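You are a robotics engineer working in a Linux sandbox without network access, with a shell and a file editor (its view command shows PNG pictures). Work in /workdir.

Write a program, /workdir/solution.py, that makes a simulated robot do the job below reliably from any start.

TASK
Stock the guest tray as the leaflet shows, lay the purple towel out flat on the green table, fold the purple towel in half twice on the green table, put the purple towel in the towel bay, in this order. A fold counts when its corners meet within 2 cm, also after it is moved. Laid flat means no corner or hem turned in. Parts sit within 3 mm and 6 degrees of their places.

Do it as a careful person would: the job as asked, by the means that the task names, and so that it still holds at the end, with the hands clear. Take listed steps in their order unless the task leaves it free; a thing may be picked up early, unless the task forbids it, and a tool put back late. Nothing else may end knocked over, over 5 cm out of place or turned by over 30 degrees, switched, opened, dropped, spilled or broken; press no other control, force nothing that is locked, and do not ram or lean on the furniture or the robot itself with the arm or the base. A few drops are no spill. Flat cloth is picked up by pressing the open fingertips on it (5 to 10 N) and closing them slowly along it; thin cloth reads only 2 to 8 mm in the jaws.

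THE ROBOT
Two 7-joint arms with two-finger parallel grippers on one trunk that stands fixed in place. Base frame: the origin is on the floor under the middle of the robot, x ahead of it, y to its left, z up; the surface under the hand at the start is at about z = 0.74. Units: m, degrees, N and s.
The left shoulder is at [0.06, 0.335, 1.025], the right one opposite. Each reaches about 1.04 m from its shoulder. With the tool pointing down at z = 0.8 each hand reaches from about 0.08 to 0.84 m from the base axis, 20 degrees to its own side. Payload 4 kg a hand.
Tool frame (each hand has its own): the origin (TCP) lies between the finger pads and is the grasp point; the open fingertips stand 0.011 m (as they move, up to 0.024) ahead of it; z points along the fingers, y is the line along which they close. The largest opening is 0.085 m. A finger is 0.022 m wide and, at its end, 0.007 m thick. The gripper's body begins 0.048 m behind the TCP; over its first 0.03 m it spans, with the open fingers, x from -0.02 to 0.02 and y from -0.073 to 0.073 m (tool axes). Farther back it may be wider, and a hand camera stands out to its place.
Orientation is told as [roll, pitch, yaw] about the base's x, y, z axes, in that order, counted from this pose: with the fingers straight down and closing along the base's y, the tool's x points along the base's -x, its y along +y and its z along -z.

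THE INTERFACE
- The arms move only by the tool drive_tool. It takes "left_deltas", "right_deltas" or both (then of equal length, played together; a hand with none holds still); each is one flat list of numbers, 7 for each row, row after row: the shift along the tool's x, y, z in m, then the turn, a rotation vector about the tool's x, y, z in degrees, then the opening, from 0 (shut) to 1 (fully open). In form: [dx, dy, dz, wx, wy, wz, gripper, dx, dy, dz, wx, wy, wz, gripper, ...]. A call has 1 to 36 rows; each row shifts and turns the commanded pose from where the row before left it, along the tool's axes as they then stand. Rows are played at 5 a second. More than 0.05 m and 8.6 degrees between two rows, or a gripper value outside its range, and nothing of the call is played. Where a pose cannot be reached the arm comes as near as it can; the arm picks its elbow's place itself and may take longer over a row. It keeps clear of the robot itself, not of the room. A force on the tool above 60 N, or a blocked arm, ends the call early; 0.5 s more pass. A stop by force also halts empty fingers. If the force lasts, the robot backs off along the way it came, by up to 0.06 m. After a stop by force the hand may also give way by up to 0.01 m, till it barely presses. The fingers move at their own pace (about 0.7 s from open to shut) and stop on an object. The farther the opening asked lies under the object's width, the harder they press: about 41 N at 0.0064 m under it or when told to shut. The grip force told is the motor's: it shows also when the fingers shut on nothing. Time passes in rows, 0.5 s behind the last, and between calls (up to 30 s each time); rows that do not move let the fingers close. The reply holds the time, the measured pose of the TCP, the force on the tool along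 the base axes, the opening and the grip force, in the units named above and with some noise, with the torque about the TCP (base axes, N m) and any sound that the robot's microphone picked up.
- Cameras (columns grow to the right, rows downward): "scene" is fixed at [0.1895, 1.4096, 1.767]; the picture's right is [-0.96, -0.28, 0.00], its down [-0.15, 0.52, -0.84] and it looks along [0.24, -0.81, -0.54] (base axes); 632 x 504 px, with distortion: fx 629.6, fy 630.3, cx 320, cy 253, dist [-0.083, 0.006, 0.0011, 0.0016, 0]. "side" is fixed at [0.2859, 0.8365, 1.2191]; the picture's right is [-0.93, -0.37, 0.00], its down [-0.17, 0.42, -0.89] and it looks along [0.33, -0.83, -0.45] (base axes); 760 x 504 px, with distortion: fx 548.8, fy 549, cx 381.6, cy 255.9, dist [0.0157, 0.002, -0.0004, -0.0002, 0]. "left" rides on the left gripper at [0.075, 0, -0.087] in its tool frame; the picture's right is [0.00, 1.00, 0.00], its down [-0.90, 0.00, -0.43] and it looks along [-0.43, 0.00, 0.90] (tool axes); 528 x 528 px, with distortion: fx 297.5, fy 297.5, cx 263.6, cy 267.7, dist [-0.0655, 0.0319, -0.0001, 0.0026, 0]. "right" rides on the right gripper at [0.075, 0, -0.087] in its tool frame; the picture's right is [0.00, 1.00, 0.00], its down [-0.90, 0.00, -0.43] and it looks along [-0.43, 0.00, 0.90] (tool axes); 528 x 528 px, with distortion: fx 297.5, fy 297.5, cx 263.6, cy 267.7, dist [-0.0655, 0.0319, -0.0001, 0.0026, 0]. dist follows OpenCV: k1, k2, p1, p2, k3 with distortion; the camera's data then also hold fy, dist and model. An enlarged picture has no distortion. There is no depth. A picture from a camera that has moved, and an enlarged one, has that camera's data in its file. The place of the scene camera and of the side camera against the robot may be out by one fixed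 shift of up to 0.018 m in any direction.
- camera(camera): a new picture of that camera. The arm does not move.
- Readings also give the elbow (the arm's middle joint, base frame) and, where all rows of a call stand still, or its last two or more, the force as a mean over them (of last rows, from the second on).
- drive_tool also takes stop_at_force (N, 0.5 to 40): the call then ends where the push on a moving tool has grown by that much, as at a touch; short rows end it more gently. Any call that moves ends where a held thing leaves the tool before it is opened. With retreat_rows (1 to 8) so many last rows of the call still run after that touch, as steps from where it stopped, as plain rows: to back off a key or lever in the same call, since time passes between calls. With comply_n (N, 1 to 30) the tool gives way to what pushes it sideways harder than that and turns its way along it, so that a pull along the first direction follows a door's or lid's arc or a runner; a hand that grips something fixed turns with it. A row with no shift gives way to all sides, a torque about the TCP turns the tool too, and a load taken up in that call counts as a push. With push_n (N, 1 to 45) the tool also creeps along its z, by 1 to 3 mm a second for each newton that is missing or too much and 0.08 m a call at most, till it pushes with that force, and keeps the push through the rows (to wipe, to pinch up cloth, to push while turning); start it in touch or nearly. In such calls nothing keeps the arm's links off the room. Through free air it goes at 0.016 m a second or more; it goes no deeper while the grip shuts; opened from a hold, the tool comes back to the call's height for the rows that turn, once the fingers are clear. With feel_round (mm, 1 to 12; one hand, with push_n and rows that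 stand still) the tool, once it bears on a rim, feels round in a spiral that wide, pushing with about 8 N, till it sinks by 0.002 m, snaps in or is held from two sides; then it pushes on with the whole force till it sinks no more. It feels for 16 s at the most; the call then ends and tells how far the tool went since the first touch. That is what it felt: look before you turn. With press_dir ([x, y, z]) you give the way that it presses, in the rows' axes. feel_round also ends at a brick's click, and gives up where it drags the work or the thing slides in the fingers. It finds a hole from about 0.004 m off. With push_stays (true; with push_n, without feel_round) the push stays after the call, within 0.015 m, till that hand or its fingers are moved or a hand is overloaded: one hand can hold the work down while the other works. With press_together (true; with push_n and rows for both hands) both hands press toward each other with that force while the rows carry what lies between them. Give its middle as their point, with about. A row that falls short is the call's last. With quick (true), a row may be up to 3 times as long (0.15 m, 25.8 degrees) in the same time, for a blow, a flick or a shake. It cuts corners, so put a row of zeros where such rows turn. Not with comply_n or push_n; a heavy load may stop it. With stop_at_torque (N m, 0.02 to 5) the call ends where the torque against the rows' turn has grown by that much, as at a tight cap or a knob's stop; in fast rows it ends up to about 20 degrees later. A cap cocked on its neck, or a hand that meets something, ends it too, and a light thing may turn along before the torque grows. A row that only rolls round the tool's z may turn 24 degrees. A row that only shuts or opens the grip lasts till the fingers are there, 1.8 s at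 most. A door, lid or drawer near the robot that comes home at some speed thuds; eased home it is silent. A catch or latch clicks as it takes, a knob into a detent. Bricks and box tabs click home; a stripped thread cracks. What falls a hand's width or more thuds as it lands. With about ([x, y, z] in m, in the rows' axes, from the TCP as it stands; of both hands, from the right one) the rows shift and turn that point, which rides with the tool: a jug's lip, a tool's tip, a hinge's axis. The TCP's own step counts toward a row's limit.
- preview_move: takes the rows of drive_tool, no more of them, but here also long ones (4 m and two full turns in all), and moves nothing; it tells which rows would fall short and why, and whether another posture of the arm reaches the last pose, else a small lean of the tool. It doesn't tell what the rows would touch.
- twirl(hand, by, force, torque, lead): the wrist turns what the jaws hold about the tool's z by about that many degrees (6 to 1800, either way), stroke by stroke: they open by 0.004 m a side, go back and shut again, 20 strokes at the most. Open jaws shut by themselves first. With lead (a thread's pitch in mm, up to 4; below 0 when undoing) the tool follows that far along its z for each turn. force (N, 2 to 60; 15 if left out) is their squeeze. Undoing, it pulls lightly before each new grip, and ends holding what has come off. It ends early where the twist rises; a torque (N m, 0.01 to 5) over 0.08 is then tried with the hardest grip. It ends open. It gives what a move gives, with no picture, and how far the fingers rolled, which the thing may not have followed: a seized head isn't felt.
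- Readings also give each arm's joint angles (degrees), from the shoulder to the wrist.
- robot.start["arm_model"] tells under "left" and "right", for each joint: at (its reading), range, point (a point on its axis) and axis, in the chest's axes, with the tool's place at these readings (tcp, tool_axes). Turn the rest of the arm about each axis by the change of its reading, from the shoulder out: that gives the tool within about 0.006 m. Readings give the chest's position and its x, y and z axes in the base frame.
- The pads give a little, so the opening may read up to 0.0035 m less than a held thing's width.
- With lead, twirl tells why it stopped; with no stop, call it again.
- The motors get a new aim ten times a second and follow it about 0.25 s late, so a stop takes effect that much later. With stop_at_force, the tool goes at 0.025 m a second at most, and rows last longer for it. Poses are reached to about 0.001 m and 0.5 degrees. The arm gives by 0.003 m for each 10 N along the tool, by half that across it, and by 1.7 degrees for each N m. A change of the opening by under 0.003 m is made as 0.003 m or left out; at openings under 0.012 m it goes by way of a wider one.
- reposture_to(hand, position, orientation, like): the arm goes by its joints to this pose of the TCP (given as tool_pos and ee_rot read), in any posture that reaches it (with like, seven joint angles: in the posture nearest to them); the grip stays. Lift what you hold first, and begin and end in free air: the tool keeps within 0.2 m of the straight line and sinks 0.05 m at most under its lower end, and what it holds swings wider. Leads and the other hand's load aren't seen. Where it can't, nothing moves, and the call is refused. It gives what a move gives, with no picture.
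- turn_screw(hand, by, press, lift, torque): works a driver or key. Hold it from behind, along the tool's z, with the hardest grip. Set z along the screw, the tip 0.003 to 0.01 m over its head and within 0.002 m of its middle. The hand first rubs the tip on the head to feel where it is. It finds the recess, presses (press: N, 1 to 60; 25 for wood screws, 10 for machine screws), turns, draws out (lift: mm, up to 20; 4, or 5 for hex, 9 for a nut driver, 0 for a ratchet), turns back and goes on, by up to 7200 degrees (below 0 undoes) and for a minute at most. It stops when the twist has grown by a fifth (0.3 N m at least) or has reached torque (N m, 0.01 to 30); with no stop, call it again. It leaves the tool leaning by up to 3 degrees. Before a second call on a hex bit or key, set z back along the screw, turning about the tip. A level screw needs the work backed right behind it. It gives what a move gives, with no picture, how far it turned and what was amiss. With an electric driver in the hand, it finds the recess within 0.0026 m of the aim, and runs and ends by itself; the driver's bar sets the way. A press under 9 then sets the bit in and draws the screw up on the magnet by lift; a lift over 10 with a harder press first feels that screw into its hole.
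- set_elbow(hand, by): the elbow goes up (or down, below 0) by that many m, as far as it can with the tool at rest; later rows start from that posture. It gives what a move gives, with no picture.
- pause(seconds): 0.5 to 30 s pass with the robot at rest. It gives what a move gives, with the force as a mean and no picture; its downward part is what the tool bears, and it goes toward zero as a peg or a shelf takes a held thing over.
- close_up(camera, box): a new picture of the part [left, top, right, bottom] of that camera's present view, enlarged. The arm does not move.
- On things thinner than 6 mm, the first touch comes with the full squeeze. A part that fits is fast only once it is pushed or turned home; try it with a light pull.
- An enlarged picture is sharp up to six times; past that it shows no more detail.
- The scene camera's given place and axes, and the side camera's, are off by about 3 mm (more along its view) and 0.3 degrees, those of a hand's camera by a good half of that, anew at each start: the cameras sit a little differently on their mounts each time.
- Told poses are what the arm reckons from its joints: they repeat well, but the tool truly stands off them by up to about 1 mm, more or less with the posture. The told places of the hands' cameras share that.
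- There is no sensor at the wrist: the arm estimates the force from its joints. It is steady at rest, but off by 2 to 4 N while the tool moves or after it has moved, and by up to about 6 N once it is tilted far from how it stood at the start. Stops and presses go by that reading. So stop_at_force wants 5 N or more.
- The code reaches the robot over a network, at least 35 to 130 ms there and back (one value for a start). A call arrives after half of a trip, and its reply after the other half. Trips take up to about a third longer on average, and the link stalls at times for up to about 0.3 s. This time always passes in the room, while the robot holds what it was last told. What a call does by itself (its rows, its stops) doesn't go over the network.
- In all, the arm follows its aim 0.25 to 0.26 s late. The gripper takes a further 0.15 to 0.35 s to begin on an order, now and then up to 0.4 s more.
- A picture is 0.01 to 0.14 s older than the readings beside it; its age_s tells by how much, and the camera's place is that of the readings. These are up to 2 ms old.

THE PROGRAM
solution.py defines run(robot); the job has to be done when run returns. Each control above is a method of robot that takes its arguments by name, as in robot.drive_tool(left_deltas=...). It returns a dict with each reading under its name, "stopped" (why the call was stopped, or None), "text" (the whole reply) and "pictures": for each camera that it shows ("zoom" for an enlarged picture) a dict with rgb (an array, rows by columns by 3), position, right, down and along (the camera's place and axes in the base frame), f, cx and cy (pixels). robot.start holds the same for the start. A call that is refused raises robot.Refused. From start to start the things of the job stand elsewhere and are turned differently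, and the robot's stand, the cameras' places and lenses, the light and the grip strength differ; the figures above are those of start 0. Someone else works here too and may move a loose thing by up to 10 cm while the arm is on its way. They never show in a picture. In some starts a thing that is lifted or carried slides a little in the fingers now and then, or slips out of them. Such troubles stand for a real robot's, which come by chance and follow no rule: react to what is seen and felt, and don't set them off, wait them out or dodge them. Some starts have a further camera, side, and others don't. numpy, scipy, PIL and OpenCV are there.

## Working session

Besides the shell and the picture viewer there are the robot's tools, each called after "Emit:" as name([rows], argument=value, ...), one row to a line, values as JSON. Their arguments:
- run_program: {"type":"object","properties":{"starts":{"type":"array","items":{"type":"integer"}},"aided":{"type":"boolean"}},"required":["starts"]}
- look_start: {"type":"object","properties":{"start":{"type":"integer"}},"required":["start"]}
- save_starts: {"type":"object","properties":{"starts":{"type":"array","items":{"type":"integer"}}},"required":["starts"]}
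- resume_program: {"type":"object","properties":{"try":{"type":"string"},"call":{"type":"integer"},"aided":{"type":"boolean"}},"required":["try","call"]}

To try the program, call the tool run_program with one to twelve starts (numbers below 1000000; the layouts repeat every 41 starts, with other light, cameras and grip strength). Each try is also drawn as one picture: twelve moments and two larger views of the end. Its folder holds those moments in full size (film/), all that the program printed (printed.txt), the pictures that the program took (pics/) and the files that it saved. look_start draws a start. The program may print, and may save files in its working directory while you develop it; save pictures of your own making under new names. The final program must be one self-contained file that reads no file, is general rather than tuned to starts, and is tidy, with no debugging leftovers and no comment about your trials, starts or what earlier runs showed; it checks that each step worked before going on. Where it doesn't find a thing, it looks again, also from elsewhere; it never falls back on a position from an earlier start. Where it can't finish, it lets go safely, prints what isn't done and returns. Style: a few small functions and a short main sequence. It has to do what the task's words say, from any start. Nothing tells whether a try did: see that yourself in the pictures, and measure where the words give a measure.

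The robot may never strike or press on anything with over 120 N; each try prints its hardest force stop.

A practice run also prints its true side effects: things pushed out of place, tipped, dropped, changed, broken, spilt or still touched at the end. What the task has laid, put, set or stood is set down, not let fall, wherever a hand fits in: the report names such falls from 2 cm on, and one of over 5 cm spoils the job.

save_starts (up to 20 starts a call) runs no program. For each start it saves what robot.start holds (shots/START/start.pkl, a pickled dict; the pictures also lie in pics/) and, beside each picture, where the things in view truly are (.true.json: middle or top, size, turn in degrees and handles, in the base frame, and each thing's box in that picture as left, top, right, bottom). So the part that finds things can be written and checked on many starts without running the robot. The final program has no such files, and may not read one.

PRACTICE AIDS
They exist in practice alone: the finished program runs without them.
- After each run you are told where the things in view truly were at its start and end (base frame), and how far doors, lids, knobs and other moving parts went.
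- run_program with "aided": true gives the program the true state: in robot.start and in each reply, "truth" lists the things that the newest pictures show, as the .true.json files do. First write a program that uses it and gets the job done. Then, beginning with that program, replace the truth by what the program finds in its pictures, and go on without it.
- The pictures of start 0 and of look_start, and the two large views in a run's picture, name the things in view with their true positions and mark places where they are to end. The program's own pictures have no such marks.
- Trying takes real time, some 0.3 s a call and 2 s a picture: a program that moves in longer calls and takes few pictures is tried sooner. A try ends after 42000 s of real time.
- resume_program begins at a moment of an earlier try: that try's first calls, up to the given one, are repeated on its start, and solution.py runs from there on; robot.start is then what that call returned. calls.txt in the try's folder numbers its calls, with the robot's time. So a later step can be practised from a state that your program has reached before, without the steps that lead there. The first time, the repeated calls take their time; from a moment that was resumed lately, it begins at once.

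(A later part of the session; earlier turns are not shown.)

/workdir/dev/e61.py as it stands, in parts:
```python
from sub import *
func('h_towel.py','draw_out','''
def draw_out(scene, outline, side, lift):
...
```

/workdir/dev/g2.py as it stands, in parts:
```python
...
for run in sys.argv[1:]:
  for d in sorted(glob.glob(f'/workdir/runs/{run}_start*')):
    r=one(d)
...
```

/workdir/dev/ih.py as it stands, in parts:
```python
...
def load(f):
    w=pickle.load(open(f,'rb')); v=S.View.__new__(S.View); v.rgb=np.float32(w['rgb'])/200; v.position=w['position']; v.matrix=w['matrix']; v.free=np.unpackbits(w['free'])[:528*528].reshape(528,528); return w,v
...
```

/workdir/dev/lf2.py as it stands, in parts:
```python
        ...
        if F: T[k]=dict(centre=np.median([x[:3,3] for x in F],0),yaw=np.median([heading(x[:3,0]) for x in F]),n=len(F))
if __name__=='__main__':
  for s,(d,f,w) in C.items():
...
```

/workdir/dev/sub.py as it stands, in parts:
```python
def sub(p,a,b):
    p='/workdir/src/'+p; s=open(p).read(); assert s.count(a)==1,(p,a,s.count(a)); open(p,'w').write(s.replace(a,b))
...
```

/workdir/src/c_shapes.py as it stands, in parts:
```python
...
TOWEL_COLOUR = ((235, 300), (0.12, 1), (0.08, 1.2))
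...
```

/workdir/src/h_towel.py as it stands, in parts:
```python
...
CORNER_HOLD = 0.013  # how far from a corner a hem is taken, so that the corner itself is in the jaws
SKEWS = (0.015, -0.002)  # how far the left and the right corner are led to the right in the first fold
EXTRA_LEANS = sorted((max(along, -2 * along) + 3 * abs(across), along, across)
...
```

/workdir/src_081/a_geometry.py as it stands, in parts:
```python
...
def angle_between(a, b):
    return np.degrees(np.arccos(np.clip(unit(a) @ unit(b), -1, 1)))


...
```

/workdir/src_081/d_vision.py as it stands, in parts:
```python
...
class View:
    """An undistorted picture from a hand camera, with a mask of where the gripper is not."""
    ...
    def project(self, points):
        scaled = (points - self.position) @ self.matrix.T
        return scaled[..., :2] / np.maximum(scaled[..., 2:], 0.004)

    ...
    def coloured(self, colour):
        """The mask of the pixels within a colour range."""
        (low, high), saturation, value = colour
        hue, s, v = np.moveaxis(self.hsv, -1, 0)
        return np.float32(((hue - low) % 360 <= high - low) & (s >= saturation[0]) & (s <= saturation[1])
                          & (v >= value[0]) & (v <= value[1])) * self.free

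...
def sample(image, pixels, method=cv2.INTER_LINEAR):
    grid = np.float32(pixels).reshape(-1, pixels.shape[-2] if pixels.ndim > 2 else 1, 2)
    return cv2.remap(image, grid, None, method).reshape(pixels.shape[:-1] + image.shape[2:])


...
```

View /workdir/view/ex.png

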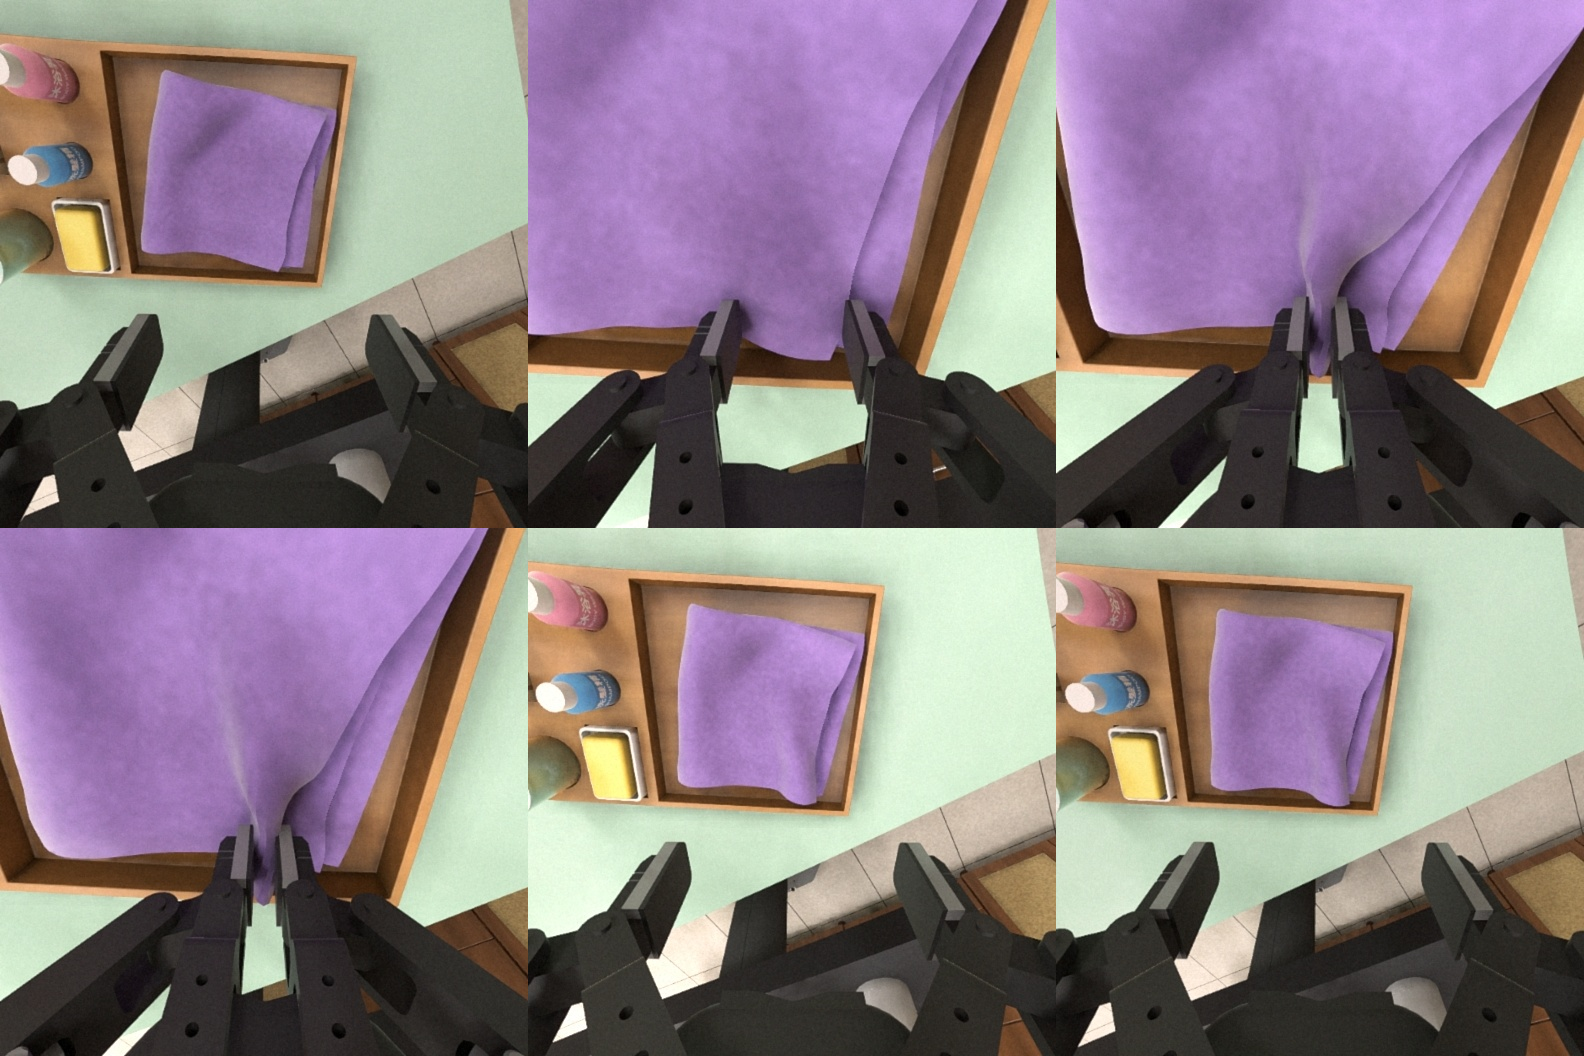

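```bash
cd /workdir && sed -n 159,170p runs/084_start727/log.txt | cut -c1-250; sed -n 216,226p runs/084_start727/calls.txt | cut -c1-200; cat src/f_planning.py
```

```text
[212 422 660] relay shampoo left 0.06 [416. -40. 740.] yaw -15.0 tilt 0.0 grip [ 0.   0.  72.4] yaw -135.0 tilt 180.0
[216 433 673] close shampoo [[0.87, 0.87], [0.6, 0.72]] [427.6 354.3 748.6] yaw -0.2 tilt 0.3
[216 433 673]   level 0.86 [427.8 354.8 747. ] yaw 0.5 tilt 0.0 TRUE err [-0.2 -0.2  0. ] yaw -4.0 tilt 0 z 0.79
[219 438 679] grip shampoo 0.03 0.0296 16.2 [-0.1  0.1  0.2] r[-0.1  0.4 -0.1] [0.4, 28.6, 6.2, 119.0, -5.9, 33.0, 144.7]
[220 441 683] stopped: stopped in row 12 (left hand): the held thing left the tool; the commanded pose is now the measured one []
[220 441 683] Trouble: Trouble('stopped in row 12 (left hand): the held thing left the tool; the commanded pose is now the measured one')
[221 443 685] TRUTH moved shampoo bottle [-0.121, 0.274, 0.042] 160.0 44
[222 444 687] TRUTH moved shampoo bottle [-0.127, 0.297, 0.015] -150.0 90
[235 459 706] update tray 0.91 [ 641.2 -502.7  739.5] yaw -55.2 tilt 0.1
[235 459 706] update board 0.9 [561.1 288.1 738.6] yaw 86.2 tilt 0.1
[235 459 707] update body wash 1.07 [447.2 397.  755.3] yaw -128.4 tilt 91.4
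[235 459 711] update shampoo 0 False
216 433.2 s camera
217 434.4 s drive_tool
218 437.0 s drive_tool
219 438.4 s drive_tool
220 441.4 s drive_tool
221 442.8 s drive_tool
222 443.9 s drive_tool
223 445.9 s drive_tool
224 448.4 s drive_tool
225 450.6 s drive_tool
226 450.6 s camera

# ---------------------------------------------------------------- planning

BACK_OFF = 0.065
PICK_ROOM, PUT_ROOM = 0.016, 0.009  # how much wider than a part the jaws open
APART = 0.21  # how far a working hand keeps from the parked one
LEANS = sorted([*range(-165, 181, 15), -23, 23], key=abs)
RIGHTING = pose(0.023 * X, turn(Y, 60)) @ pose(-0.023 * X)  # a lid that is let go leaning like this tips onto its foot


@lru_cache(maxsize=None)
def hand_points(millimetres):
    """Points all over the gripper's surface at this opening."""
    points = []
    for low, high in hand_blocks(millimetres / 1000):
        spacing = 0.007 if high[2] > -0.02 else 0.014
        grid = np.array(list(itertools.product(*(np.linspace(a, b, 2 + int((b - a) / spacing)) for a, b in zip(low, high)))))
        points.append(grid[(np.isclose(grid, low) | np.isclose(grid, high)).any(1)])
    return np.vstack(points)


def backed(tool, by=BACK_OFF):
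    return tool @ pose(-Z * by)


def at_least(tool, height):
    return moved(tool, Z * max(0, height - tool[2, 3]))


class Obstacles:
    """Everything known to be in a hand's way, as boxes and upright cylinders."""

    def __init__(self, scene, but=None, towel=False):
        self.blocks = [(pose((0, 0, -0.5)), np.array([0.17, 0.6, 0.4]), 0)]  # the robot's own stand
        for thing in [scene.tray, scene.board, scene.leaflet, *scene.holders, *scene.parts]:
            if thing.frame is not None and thing is not but:
                for block in thing.shape.blocks or thing.shape.solids:
                    half = np.ptp(block, axis=0) / 2
                    self.add(thing.frame @ pose(block.min(0) + half), half, 0 if thing.shape.symmetry else half[0])
        if towel and scene.towel.any():
            middle, size, yaw = cv2.minAreaRect(np.float32(GRID[scene.towel][:, :2]))
            self.add(pose((*middle, TABLE), turn(Z, yaw)), np.array([size[0] / 2, size[1] / 2, 0.04]), 0.02)

    def add(self, frame, half, corner):
        self.blocks.append((inverse(frame), half, corner))

    def gaps(self, points):
        """How near the points come to the table and to each block."""
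        middle = (points.min(0) + points.max(0)) / 2
        radius = distance(points.max(0), middle)
        gaps = [points[:, 2].min() - TABLE]
        for into, half, corner in self.blocks:
            if np.linalg.norm(np.maximum(abs(place(into, middle)) - half, 0)) < radius + 0.03:
                x, y, z = (abs(place(into, points)) - half + (corner, corner, 0)).T
                side = np.hypot(np.maximum(x, 0), np.maximum(y, 0)) - corner
                gaps.append(np.hypot(np.maximum(side, 0), np.maximum(z, 0)).min())
        return np.array(gaps)


def routes(hand, goal):
    """The corners of ways to a pose: straight ones and then ones that swing aside, the lowest first."""
    aside = np.cross(Z, unit(flat(goal[:3, 3] - hand.aim[:3, 3])))
    for detour, height in itertools.product((0, 0.1, -0.1), np.arange(min(hand.aim[2, 3], goal[2, 3]), 1.16, 0.015)):
        over = at_least(goal, height)
        via = moved(over, detour * aside)
        if not detour or keeps_its_side(hand, via):
            yield [within_reach(hand, corner) for corner in (at_least(hand.aim, height), via, over, goal)]


def travel(scene, hand, goal, opening=None):
    """Queue a move to a pose, by the first route that passes everything."""
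    obstacles = Obstacles(scene, but=hand.load, towel=True)
    points = hand_points(round(1000 * max(hand.opening, opening or 0)))
    if hand.load:
        load = hand.load.shape
        points = np.vstack([points, place(hand.held, load.points[::3]), place(hand.held, (load.points[::3] + load.middle) / 2)])

    def gap(tool):
        return min(obstacles.gaps(place(tool, points)).min(), hand.posture(tool)[1] - 0.24)

    def passes(route, margin):
        start, yaw = hand.aim, hand.yaw
        for corner, need in zip(route, (min(margin, gap(start)) - 0.003, margin, margin, min(margin, gap(goal)) - 0.003)):
            way, yaw = hand.path(start, yaw, corner, 0.02)
            if any(gap(tool) < need for tool in way):
                return False
            start = corner
        return True

    clear = (route for margin in (0.018, 0.006) for route in routes(hand, goal) if passes(route, margin))
    route = next(clear, None) or [within_reach(hand, corner) for corner in (at_least(hand.aim, 1.15), at_least(goal, 1.15), goal)]
    if len(route) < 4 or not passes(route, 0.018) or not np.allclose(route[1], route[2]): note('ROUTE', hand.name, len(route), [mm(c[:3, 3]) for c in route], round(gap(hand.aim), 3), round(gap(goal), 3))  #dev
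    for corner in route:
        if not np.allclose(corner, hand.aim, atol=1e-5):
            hand.go(corner, opening, 0.025 if hand.load else 0.045).step(hand.aim)
    return hand


def within_reach(hand, tool):
    """The pose, drawn in toward the shoulder if the arm is too short for it."""
    while hand.posture(tool)[1] > 0.73:
        tool = moved(tool, 0.003 * unit(flat(hand.shoulder - backed(tool, WRIST_TO_TOOL)[:3, 3])))
    return tool


def keeps_its_side(hand, tool):
    ends = place(tool, [0 * Z, -WRIST_TO_TOOL * Z])
    return (hand.side * (ends[:, 1] - PARKING[hand.other.name][1])).min() > APART


def park(scene, hand):
    spot = scene.lookout(hand, PARKING[hand.name])
    if not np.allclose(hand.aim, spot, atol=0.02):
        travel(scene, hand, spot, JAWS)
    hand.arrive()


@dataclass
class Plan:
    """A way to move a part: the tool's pose in the part's frame, and the part's pose at the end."""
    cost: float
    hand: Hand
    grip: np.ndarray
    width: float
    goal: np.ndarray


def cheapest(plans):
    return min(plans, key=lambda plan: plan.cost, default=None)


def grips(part, lean):
    """(tool pose in the part's frame, width) for each direction in which the jaws can close on it."""
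    sine, cosine, middle = abs(np.sin(np.radians(lean))), np.cos(np.radians(lean)), part.shape.middle
    tips = middle + (Z * (part.pinch + 8 * sine) / 1000 - middle) * cosine
    for angle in range(0, 360, 90 if part.shape.symmetry else 15):
        width = part.width / 1000 if part.width else part.shape.size[1 - angle // 90 % 2]
        past_axis = (min(width, 0.056) - 0.015) / 4 * sine ** 2
        if part.shape is LID and abs(lean) > 60:  # by its rim instead of its knob
            tips, width, past_axis = 0.0075 * Z, LID.size[0], 0.008
        yield backed(pose(tips, turn(Z, angle) @ turn(Y, lean) @ DOWN), tip_ahead(width) - past_axis), width


def standing(shape, start, spot, step):
    """The poses in which a part that comes from this pose can be let go, so that it stands on a spot."""
    lean = RIGHTING if shape is LID and tilt_of(start) > 60 else np.eye(4)
    return [pose(spot, turn(Z, yaw)) @ lean for yaw in range(0, 360, step)]


def settled(shape, frame):
    """Where a part comes to rest that is let go in this pose."""
    return frame @ inverse(RIGHTING) if shape is LID and 45 < tilt_of(frame) < 75 else frame


class Planner:
    """Chooses how to take hold of one part, so that the hand is clear both there and at the goal."""

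    def __init__(self, scene, part):
        self.scene, self.part, self.costs = scene, part, {}
        self.obstacles = Obstacles(scene, but=part)

    def cost(self, hand, tool, width, room):
        key = hand, width, room, (np.round(tool, 3) + 0.0).tobytes()
        if key not in self.costs:
            self.costs[key] = np.inf
            if tool[2, 2] < -0.45 and keeps_its_side(hand, tool) and hand.reaches(tool) and hand.reaches(backed(tool)):
                opened = hand_points(round(1000 * min(width + room, JAWS)))
                points = [place(backed(tool, by), opened) for by in (0, 0.03, BACK_OFF)]
                gaps = self.obstacles.gaps(np.vstack(points + [place(tool, hand_points(round(1000 * width)))]))
                if gaps.min() > 0.0008:
                    _, span, _, _, winding = hand.posture(tool)
                    self.costs[key] = (2 * np.square(np.maximum(1 - gaps / 0.015, 0)).sum()
                                       + max(abs(winding) - 150, 0) / 30 + max(span - 0.69, 0) * 10)
        return self.costs[key]

    def viewing(self, tool, goal):
        """What it costs if the camera at this pose has a poor view of the seat and the tray."""
        camera, hole = place(tool, CAMERA_MOUNT) + Z * self.part.depth, goal[:3, 3] + Z * self.part.depth
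        hidden = self.obstacles.gaps(np.linspace(camera, hole, 30)[:-6]).min() < 0.009
        off_axis = angle_between(tool[:3, :3] @ CAMERA_AXIS, hole - camera)
        return (2.5 * hidden + max(off_axis - 20, 0) / 3
                + angle_between(flat(tool[:3, 0]), flat(self.scene.tray.middle - hole)) / 90)

    def plans(self, hand, start, goals, seating=False):
        """The possible plans to take the part from a pose to one of the goals."""
        found = []
        for lean in LEANS:
            if found and cheapest(found).cost < abs(lean) / 15 + 1.5:
                break
            for grip, width in grips(self.part, lean):
                pick = start @ grip
                if abs(pick[2, 1]) > 0.4 or np.isinf(self.cost(hand, pick, width, PICK_ROOM)):
                    continue
                yaw = hand.unwound(pick)
                cost = (self.cost(hand, pick, width, PICK_ROOM) + abs(lean) / 20 + abs(yaw - hand.yaw) / 500
                        + 2 * abs(pick[2, 1]) + max(angle_between(pick[:3, 2], -Z) - 45, 0) / 20)
                for goal in goals:
                    put = goal @ grip
                    total = cost + self.cost(hand, put, width, PUT_ROOM)
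                    if np.isfinite(total):
                        total += abs(hand.unwound(put) - yaw) / 400 + (self.viewing(put, goal) if seating else 0)
                        found.append(Plan(total, hand, grip, width, goal))
        return found

    def to_seat(self, start):
        """The best plan for the right hand to take the part from this pose to its seat, if any."""
        seat, shape = self.scene.seat(self.part), self.part.shape
        goals = [seat @ pose(rotation=turn(Z, spin)) for spin in range(0, 360, 360 if shape.label else shape.symmetry or 15)]
        return cheapest(self.plans(self.scene.arms.right, start, goals, seating=True))

    def to_relay(self):
        """The best plan to stand the part where the right hand can take it on from, if any."""
        shape = self.part.shape
        for spot, hand in itertools.product(relay_spots(self.scene, self.part), self.scene.arms.hands):
            goals = standing(shape, self.part.frame, spot, 15)
            plans = self.plans(hand, self.part.frame, goals)
            best = [cheapest(plan for plan in plans if plan.goal is goal) for goal in goals]
            best = sorted(filter(None, best), key=lambda plan: plan.cost)[:24 if shape.label else 12 if shape.symmetry else 1]
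            options = [(plan.cost + onward.cost, plan) for plan in best if (onward := self.to_seat(settled(shape, plan.goal)))]
            if options:
                return min(options, key=by_score)[1]
        return None

    def to_turn_over(self):
        """The best plan to lay an awkward part down on its side, turned so that it can be stood up, if any."""
        hands, shape = self.scene.arms.hands, self.part.shape
        for spot in relay_spots(self.scene, self.part):
            upright = standing(shape, pose(spot, shape.sides[0]), spot, 45)
            options = []
            for yaw, tip in itertools.product(range(0, 360, 30), shape.sides):
                goals = [resting(shape, turn(Z, yaw) @ tip @ turn(Z, roll), spot, TABLE)
                         for roll in range(0, 360, 180 if shape.symmetry else 30)]
                there = cheapest(plan for hand in hands for plan in self.plans(hand, self.part.frame, goals))
                onward = there and cheapest(plan for hand in hands for plan in self.plans(hand, there.goal, upright))
                options += [(there.cost + onward.cost, there)] if onward else []
            if options:
                return min(options, key=by_score)[1]
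        return None


def relay_spots(scene, part):
    """Bare spots of the table that both hands reach, the roomiest first."""
    on_table = place(part.frame, part.shape.points)[:, 2].min() < TABLE + 0.003
    bare = scene.bare | (away_from(part.middle) < 0.04) & scene.table & ~scene.towel & on_table
    bare &= ~scene.tray.covers(GRID) & ~scene.board.covers(GRID)
    for other in scene.parts:
        if other is not part and other.frame is not None:
            bare &= away_from(other.middle) > 0.04
    room = ndimage.distance_transform_edt(ndimage.binary_closing(bare, iterations=2)) * CELL
    worth = np.minimum(room, 0.055) + 0.3 * np.minimum(ndimage.distance_transform_edt(scene.table) * CELL, 0.15)
    worth -= 0.04 * abs(GRID[..., 1] - (scene.tray.middle[1] + 0.42)) + 0.1 * np.maximum(GRID[..., 0] - 0.5, 0)
    for hand in scene.arms.hands:
        worth -= np.maximum(away_from(hand.shoulder) - 0.66, 0) + np.maximum(0.33 - away_from(hand.shoulder), 0)
    worth[(room < 0.035) | (GRID[..., 1] > PARKING['left'][1] - APART - 0.02)] = -1
    for _ in range(3):
        spot = GRID[np.unravel_index(worth.argmax(), worth.shape)]
        if worth.max() > -1:
            yield spot
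        worth[away_from(spot) < 0.06] = -1
```

View /workdir/runs/084_start727/film.png

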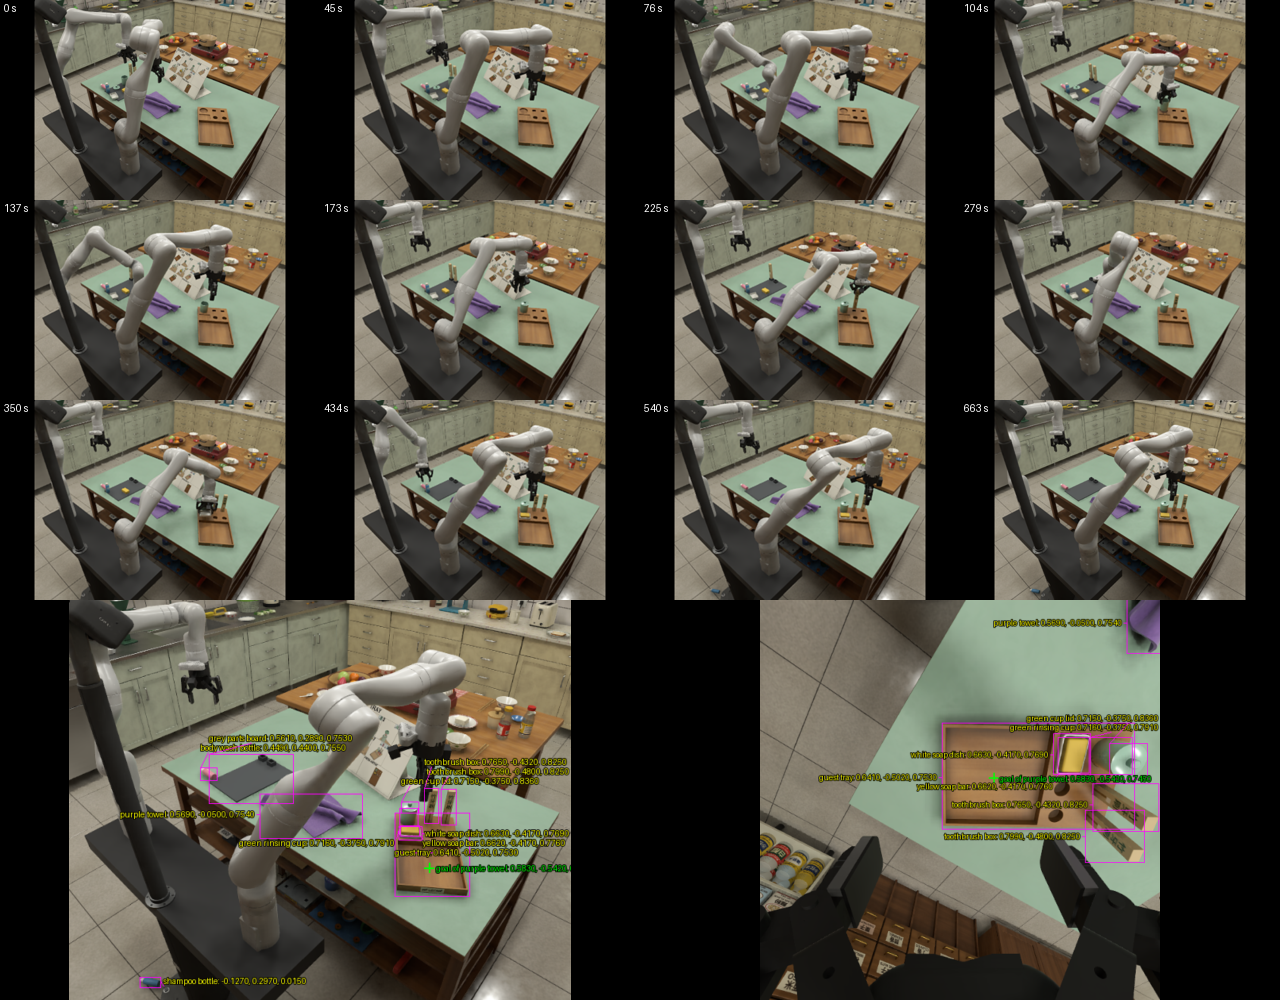

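```bash
cd /workdir/dev && python3 - <<'E'
from sub import *
sub('h_towel.py', "SKEWS = (0.015, -0.002)", "SKEWS = (0.017, -0.002)")
E
python3 -c "from mkvar import *; mk(dict(TOWEL, attempts=2), {}, {})"; cat lib.py | cut -c1-200; sed -n 1,140p ../src/d_vision.py
```

```text
2175 solution.py
import sys,glob,types
sys.path.insert(0,'/workdir/dev')
from common import load,truth,sheet,label
import pickle, time
exec(''.join(open(f).read() for f in sorted(glob.glob('/workdir/src/*.py'))))
np.set_printoptions(precision=4,suppress=True,linewidth=200)
def draw(view,items,scale=2,crop=None,im=None):
    im=cv2.resize(np.uint8(np.clip(view.rgb,0,1)*255),None,fx=scale,fy=scale,interpolation=cv2.INTER_CUBIC)
    for shape,frame in items:
        p,n,r=outline(shape,frame,view)
        for (u,v),s in zip(view.project(p),view.sees(p)):
            if abs(u)<2000 and abs(v)<2000: cv2.circle(im,(int(round((u+.5)*scale-.5)),int(round((v+.5)*scale-.5))),1 if scale>2 else 0,(255,0,0) if s else (0,0,255),-1)
    if crop is not None:
        c,h=crop; u,v=(view.project(c)*scale).astype(int); h=int(h*scale)
        im=cv2.copyMakeBorder(im,h,h,h,h,cv2.BORDER_CONSTANT); u=np.clip(u,0,im.shape[1]-2*h); v=np.clip(v,0,im.shape[0]-2*h); im=im[v:v+2*h,u:u+2*h]
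    return im
def balance(v,g=None):
    g=np.float32((0.6,0.75,0.66)/v.table_colour()) if g is None else g
    v.rgb=v.rgb*g; return g
def show(T): 
    return '%s yaw %.2f tilt %.2f'%(np.round(T[:3,3]*1000,2),heading(T[:3,0]),angle_between(T[:3,2],Z))
def toolof(d,h): return pose(d[h+'_tool_pos'],Rotation.from_euler('xyz',d[h+'_ee_rot'],degrees=True).as_matrix()@DOWN)
def survey_views(s,run='013'):
    P=pickle.load(open(f'runs/{run}_start{s}/survey.pkl','rb')); d=load(s); V={}
    for h in('left','right'):
        shots=[(d['pictures'][h],toolof(d,h),JAWS)]+[(p,p['tool'],p['width']) for p in P if p['hand']==h]
        m=camera_mount(shots); g=(0.6,0.75,0.66)/np.median([View(*x,m).table_colour() for x in shots],0)
        V[h]=[View(*x,m,g) for x in shots]; V[h+'m']=m
    return V
NAMES={'green rinsing cup':CUP,'green cup lid':LID,'toothbrush box':BOX,'white soap dish':DISH,'yellow soap bar':SOAP,'shampoo bottle':BLUE_BOTTLE,'body wash bottle':PINK_BOTTLE,'guest tray':TRAY,'lea
class FakeRobot:
    class Refused(Exception): pass
def loadscene(f):
    d=pickle.load(open(f,'rb')); r=FakeRobot(); r.start=d['latest']; sc=Scene(Arms(r))
    for t,(n,F,lost,seated) in zip([sc.tray,sc.board,sc.leaflet,*sc.parts],d['things']):
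        t.frame,t.lost=F,lost
        if seated is not None: t.seated=seated
    sc.holders=[Thing('holder',HOLDER,F) for F in d['holders']]
    N=GRID.shape[0]*GRID.shape[1]; sc.table,sc.bare,sc.towel=[np.unpackbits(m)[:N].reshape(GRID.shape[:2])>0 for m in d['maps']]
    sc.mounts={h:d['mounts'][h.name] for h in sc.arms.hands}; sc.balances={h:d['balances'][h.name] for h in sc.arms.hands}
    return sc
import json
def run_view(d,sc,f):
    """View from a run's saved picture; f = basename like 041_left"""
    h=f.split('_')[1]; hand=getattr(sc.arms,h); s=int(d.rstrip('/').split('start')[-1])
    def cam(p): return pose(p['position'],np.array([p['right'],p['down'],p['along']]).T)
    p=json.load(open(f'{d}/pics/{f}.json')); p['rgb']=cv2.imread(f'{d}/pics/{f}.png')[...,::-1].copy()
    p0=json.load(open(f'{d}/pics/000_{h}.json'))
    s0=load(s); rel=inverse(cam(s0['pictures'][h]))@toolof(s0,h)
    return View(p,cam(p)@rel,JAWS,sc.mounts[hand],sc.balances[hand])

# ---------------------------------------------------------------- pictures

CAMERA_MOUNT, CAMERA_AXIS = np.array([0.075, 0, -0.087]), np.array([-0.43, 0, 0.9])
FAINT_EDGE = 0.005
SURE, LIKELY = 0.74, 0.42  # match scores
by_score = itemgetter(0)
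CELL = 0.004
GRID = np.array([[(x, y, TABLE) for y in np.arange(-0.92, 0.8, CELL)] for x in np.arange(0.16, 1.08, CELL)])


class View:
    """An undistorted picture from a hand camera, with a mask of where the gripper is not."""

    def __init__(self, picture, tool, width, mount, balance=1):
        lens = np.array([[picture['f'], 0, picture['cx']], [0, picture.get('fy', picture['f']), picture['cy']], [0, 0, 1]])
        distortion = np.array(picture.get('dist', [0.0] * 5))
        self.rgb = cv2.undistort(np.float32(picture['rgb'][..., :3] / 255 * balance), lens, distortion)
        self.position = place(tool, mount)
        self.matrix = lens @ np.array([picture['right'], picture['down'], picture['along']])
        self.free = np.ones(self.rgb.shape[:2], np.uint8)
        for block in hand_blocks(width)[:10]:
            corners = np.array(list(itertools.product(*block.T)))
            self.fill(self.free, place(tool, corners), 0)
        self.free = cv2.erode(self.free, np.ones((5, 5), np.uint8), borderValue=0)

    def depth(self, points):
        return (points - self.position) @ self.matrix[2]

    def project(self, points):
        scaled = (points - self.position) @ self.matrix.T
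        return scaled[..., :2] / np.maximum(scaled[..., 2:], 0.004)

    def pixels_per_metre(self, point):
        return np.linalg.norm(np.cross(self.matrix[0], self.matrix[2])) / max(self.depth(point), 0.05)

    def on_level(self, pixels, height):
        """Where the rays through these pixels meet a level plane."""
        rays = np.insert(np.asarray(pixels, float), 2, 1, axis=-1) @ np.linalg.inv(self.matrix).T
        return self.position + rays * (height - self.position[2]) / np.minimum(rays[..., 2:], -1e-3)

    def fill(self, image, points, value):
        cv2.fillConvexPoly(image, cv2.convexHull(np.int32(np.round(self.project(points)))), value)

    def sees(self, points):
        return sample(self.free, self.project(points), cv2.INTER_NEAREST) > 0

    def without(self, things):
        """The same view with the outlines of these things masked out."""
        view = copy.copy(self)
        view.free = self.free.copy()
        for thing in things:
            for solid in thing.shape.solids:
                grown = solid + 0.002 * unit(solid - solid.mean(0))
                self.fill(view.free, place(thing.frame, grown), 0)
        view.edges = self.edges * view.free
        return view

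    def table_colour(self):
        pixels = np.argwhere(self.free[::6, ::6])[:, ::-1] * 6
        x, y, _ = self.on_level(pixels, TABLE).T
        colours = self.rgb[pixels[:, 1], pixels[:, 0]][(x > 0.3) & (x < 0.85) & (abs(y) < 0.65)]
        greenness = np.log(colours[:, 1] / (np.maximum(colours[:, 0], colours[:, 2]) + 0.02) + 0.02)
        return np.median(colours[greenness > np.percentile(greenness, 65)], axis=0)

    def coloured(self, colour):
        """The mask of the pixels within a colour range."""
        (low, high), saturation, value = colour
        hue, s, v = np.moveaxis(self.hsv, -1, 0)
        return np.float32(((hue - low) % 360 <= high - low) & (s >= saturation[0]) & (s <= saturation[1])
                          & (v >= value[0]) & (v <= value[1])) * self.free

    @cached_property
    def hsv(self):
        return cv2.cvtColor(cv2.GaussianBlur(self.rgb, (0, 0), 1.0), cv2.COLOR_RGB2HSV)

    @cached_property
    def tones(self):
        """Brightness and two colour differences; the colours weigh more, as shadows lack them."""
        mix = np.float32([[0.33, 0.34, 0.33], [1.5, -1.5, 0], [0.75, 0.75, -1.5]])
        return cv2.GaussianBlur(np.sqrt(self.rgb + 0.02) @ mix.T, (0, 0), 0.7)

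    @cached_property
    def edges(self):
        """How much each pixel looks like an edge, for eight directions of its normal."""
        across, down = (cv2.Sobel(self.tones, cv2.CV_32F, *order, scale=1 / 8) for order in ((1, 0), (0, 1)))
        total = (across ** 2 + down ** 2).sum(-1)
        maps = []
        for angle in np.float32(np.arange(8) * np.pi / 8):
            power = ((across * np.cos(angle) + down * np.sin(angle)) ** 2).sum(-1)
            maps.append(cv2.GaussianBlur((power / (total + FAINT_EDGE ** 2)) ** 2, (0, 0), 0.8) * self.free)
        return np.array(maps)


def sample(image, pixels, method=cv2.INTER_LINEAR):
    grid = np.float32(pixels).reshape(-1, pixels.shape[-2] if pixels.ndim > 2 else 1, 2)
    return cv2.remap(image, grid, None, method).reshape(pixels.shape[:-1] + image.shape[2:])


def on_grid(image, points):
    """The values of a map of the table under these points."""
    return sample(np.float32(image), (points - GRID[0, 0])[..., 1::-1] / CELL)


def away_from(point):
    """How far each cell of the table is from the vertical through a point."""
    return np.linalg.norm(flat(GRID - point), axis=-1)


def along_loop(view, corners):
    """Points on a closed line, evenly spaced in and around the picture, and its outward normals there."""
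    sides = np.roll(corners, -1, axis=0) - corners
    pieces = 1 + int(abs(sides).max() / 0.02)
    corners = np.vstack([*(corners[:, None] + sides[:, None] * np.arange(pieces)[:, None] / pieces), corners[0]])
    pixels = view.project(corners)
    near = np.clip(pixels, -150, np.array(view.free.shape[::-1]) + 150)
    run = np.concatenate([[0], np.cumsum(np.linalg.norm(np.diff(near, axis=0), axis=1) + 1e-6)])
    count = int(np.clip(run[-1] / 3, 8, 200))
    side, part = np.divmod(np.interp((np.arange(count) + 0.5) * run[-1] / count, run, np.arange(len(run))), 1)
    side, sense = np.int32(side), np.sign(cv2.contourArea(np.float32(pixels), True))
    normals = unit(np.diff(pixels, axis=0)[side, ::-1] * (sense, -sense))
    return corners[side] + part[:, None] * np.diff(corners, axis=0)[side], normals


def outline(shape, frame, view):
    """The edges of a shape in a view: points, picture normals and whether each lies on a rim."""
    found, covers = [], []
    for solid in sorted((place(frame, solid) for solid in shape.solids), key=lambda s: distance(s.mean(0), view.position)):
        pixels = np.float32(view.project(solid))
        hull = cv2.convexHull(pixels, returnPoints=False)[:, 0]
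        points, normals = along_loop(view, solid[hull])
        shown = np.array([all(cv2.pointPolygonTest(cover, tuple(pixel), True) < -1 for cover in covers)
                          for pixel in view.project(points)])
        found.append((points[shown], normals[shown], np.zeros(shown.sum(), bool)))
        covers.append(pixels[hull])
    if unit(view.position - place(frame, 2 * shape.middle)) @ frame[:3, 2] > 0.15:
        for rim in shape.rims:
            points, normals = along_loop(view, place(frame, rim))
            found.append((points, normals, np.ones(len(points), bool)))
    return [np.concatenate(column) for column in zip(*found)]
```

```bash
cd /workdir && cat > dev/cv1.py <<'E'
from lib import *
def views_of(f):
    d=pickle.load(open(f,'rb')); out=[]
    for rgb,pos,mat,free in d['views']:
        v=View.__new__(View); v.rgb=np.float32(rgb)/200; v.position=pos; v.matrix=mat; v.free=np.unpackbits(free)[:rgb.shape[0]*rgb.shape[1]].reshape(rgb.shape[:2]); out.append(v)
    return d,out
if __name__=='__main__':
    tiles=[]
    for run in sys.argv[1:]:
      for r in sorted(glob.glob(f'/workdir/runs/{run}_start*')):
        fs=sorted(glob.glob(r+'/w*.pkl'))
        if not fs: continue
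        d,V=views_of(fs[-1])
        if len(V)!=1 or not d['true']: continue
        v=V[0]; q=np.array(d['true']); c=v.project(q.mean(0)); h=45
        g=np.stack(np.meshgrid(np.linspace(-h,h,270)+c[0],np.linspace(-h,h,270)+c[1]),-1)
        im=sample(v.rgb,g,cv2.INTER_CUBIC); pur=sample(v.coloured(TOWEL_COLOUR),g)>0.9
        L=im.mean(-1); m=np.median(L[pur]); im=np.uint8(np.clip((L/m-1)*2.5+0.55,0,1)*255); im=cv2.cvtColor(im,cv2.COLOR_GRAY2BGR)
        for p,col in zip(v.project(q),((0,0,255),(0,255,0),(255,0,0),(0,255,255))): cv2.circle(im,tuple(np.int32((p-c+h)*3)),2,col,-1)
        cv2.putText(im,r.split('start')[-1]+' %d'%angle_between(v.position-q.mean(0),Z),(5,15),0,0.5,(0,255,255),1); tiles.append(im)
    while len(tiles)%6: tiles.append(tiles[0]*0)
    cv2.imwrite('/workdir/view/ex.png',np.vstack([np.hstack(tiles[i:i+6]) for i in range(0,len(tiles),6)]))
E
python3 dev/cv1.py 081 083 084
```

```text
(no output)
```

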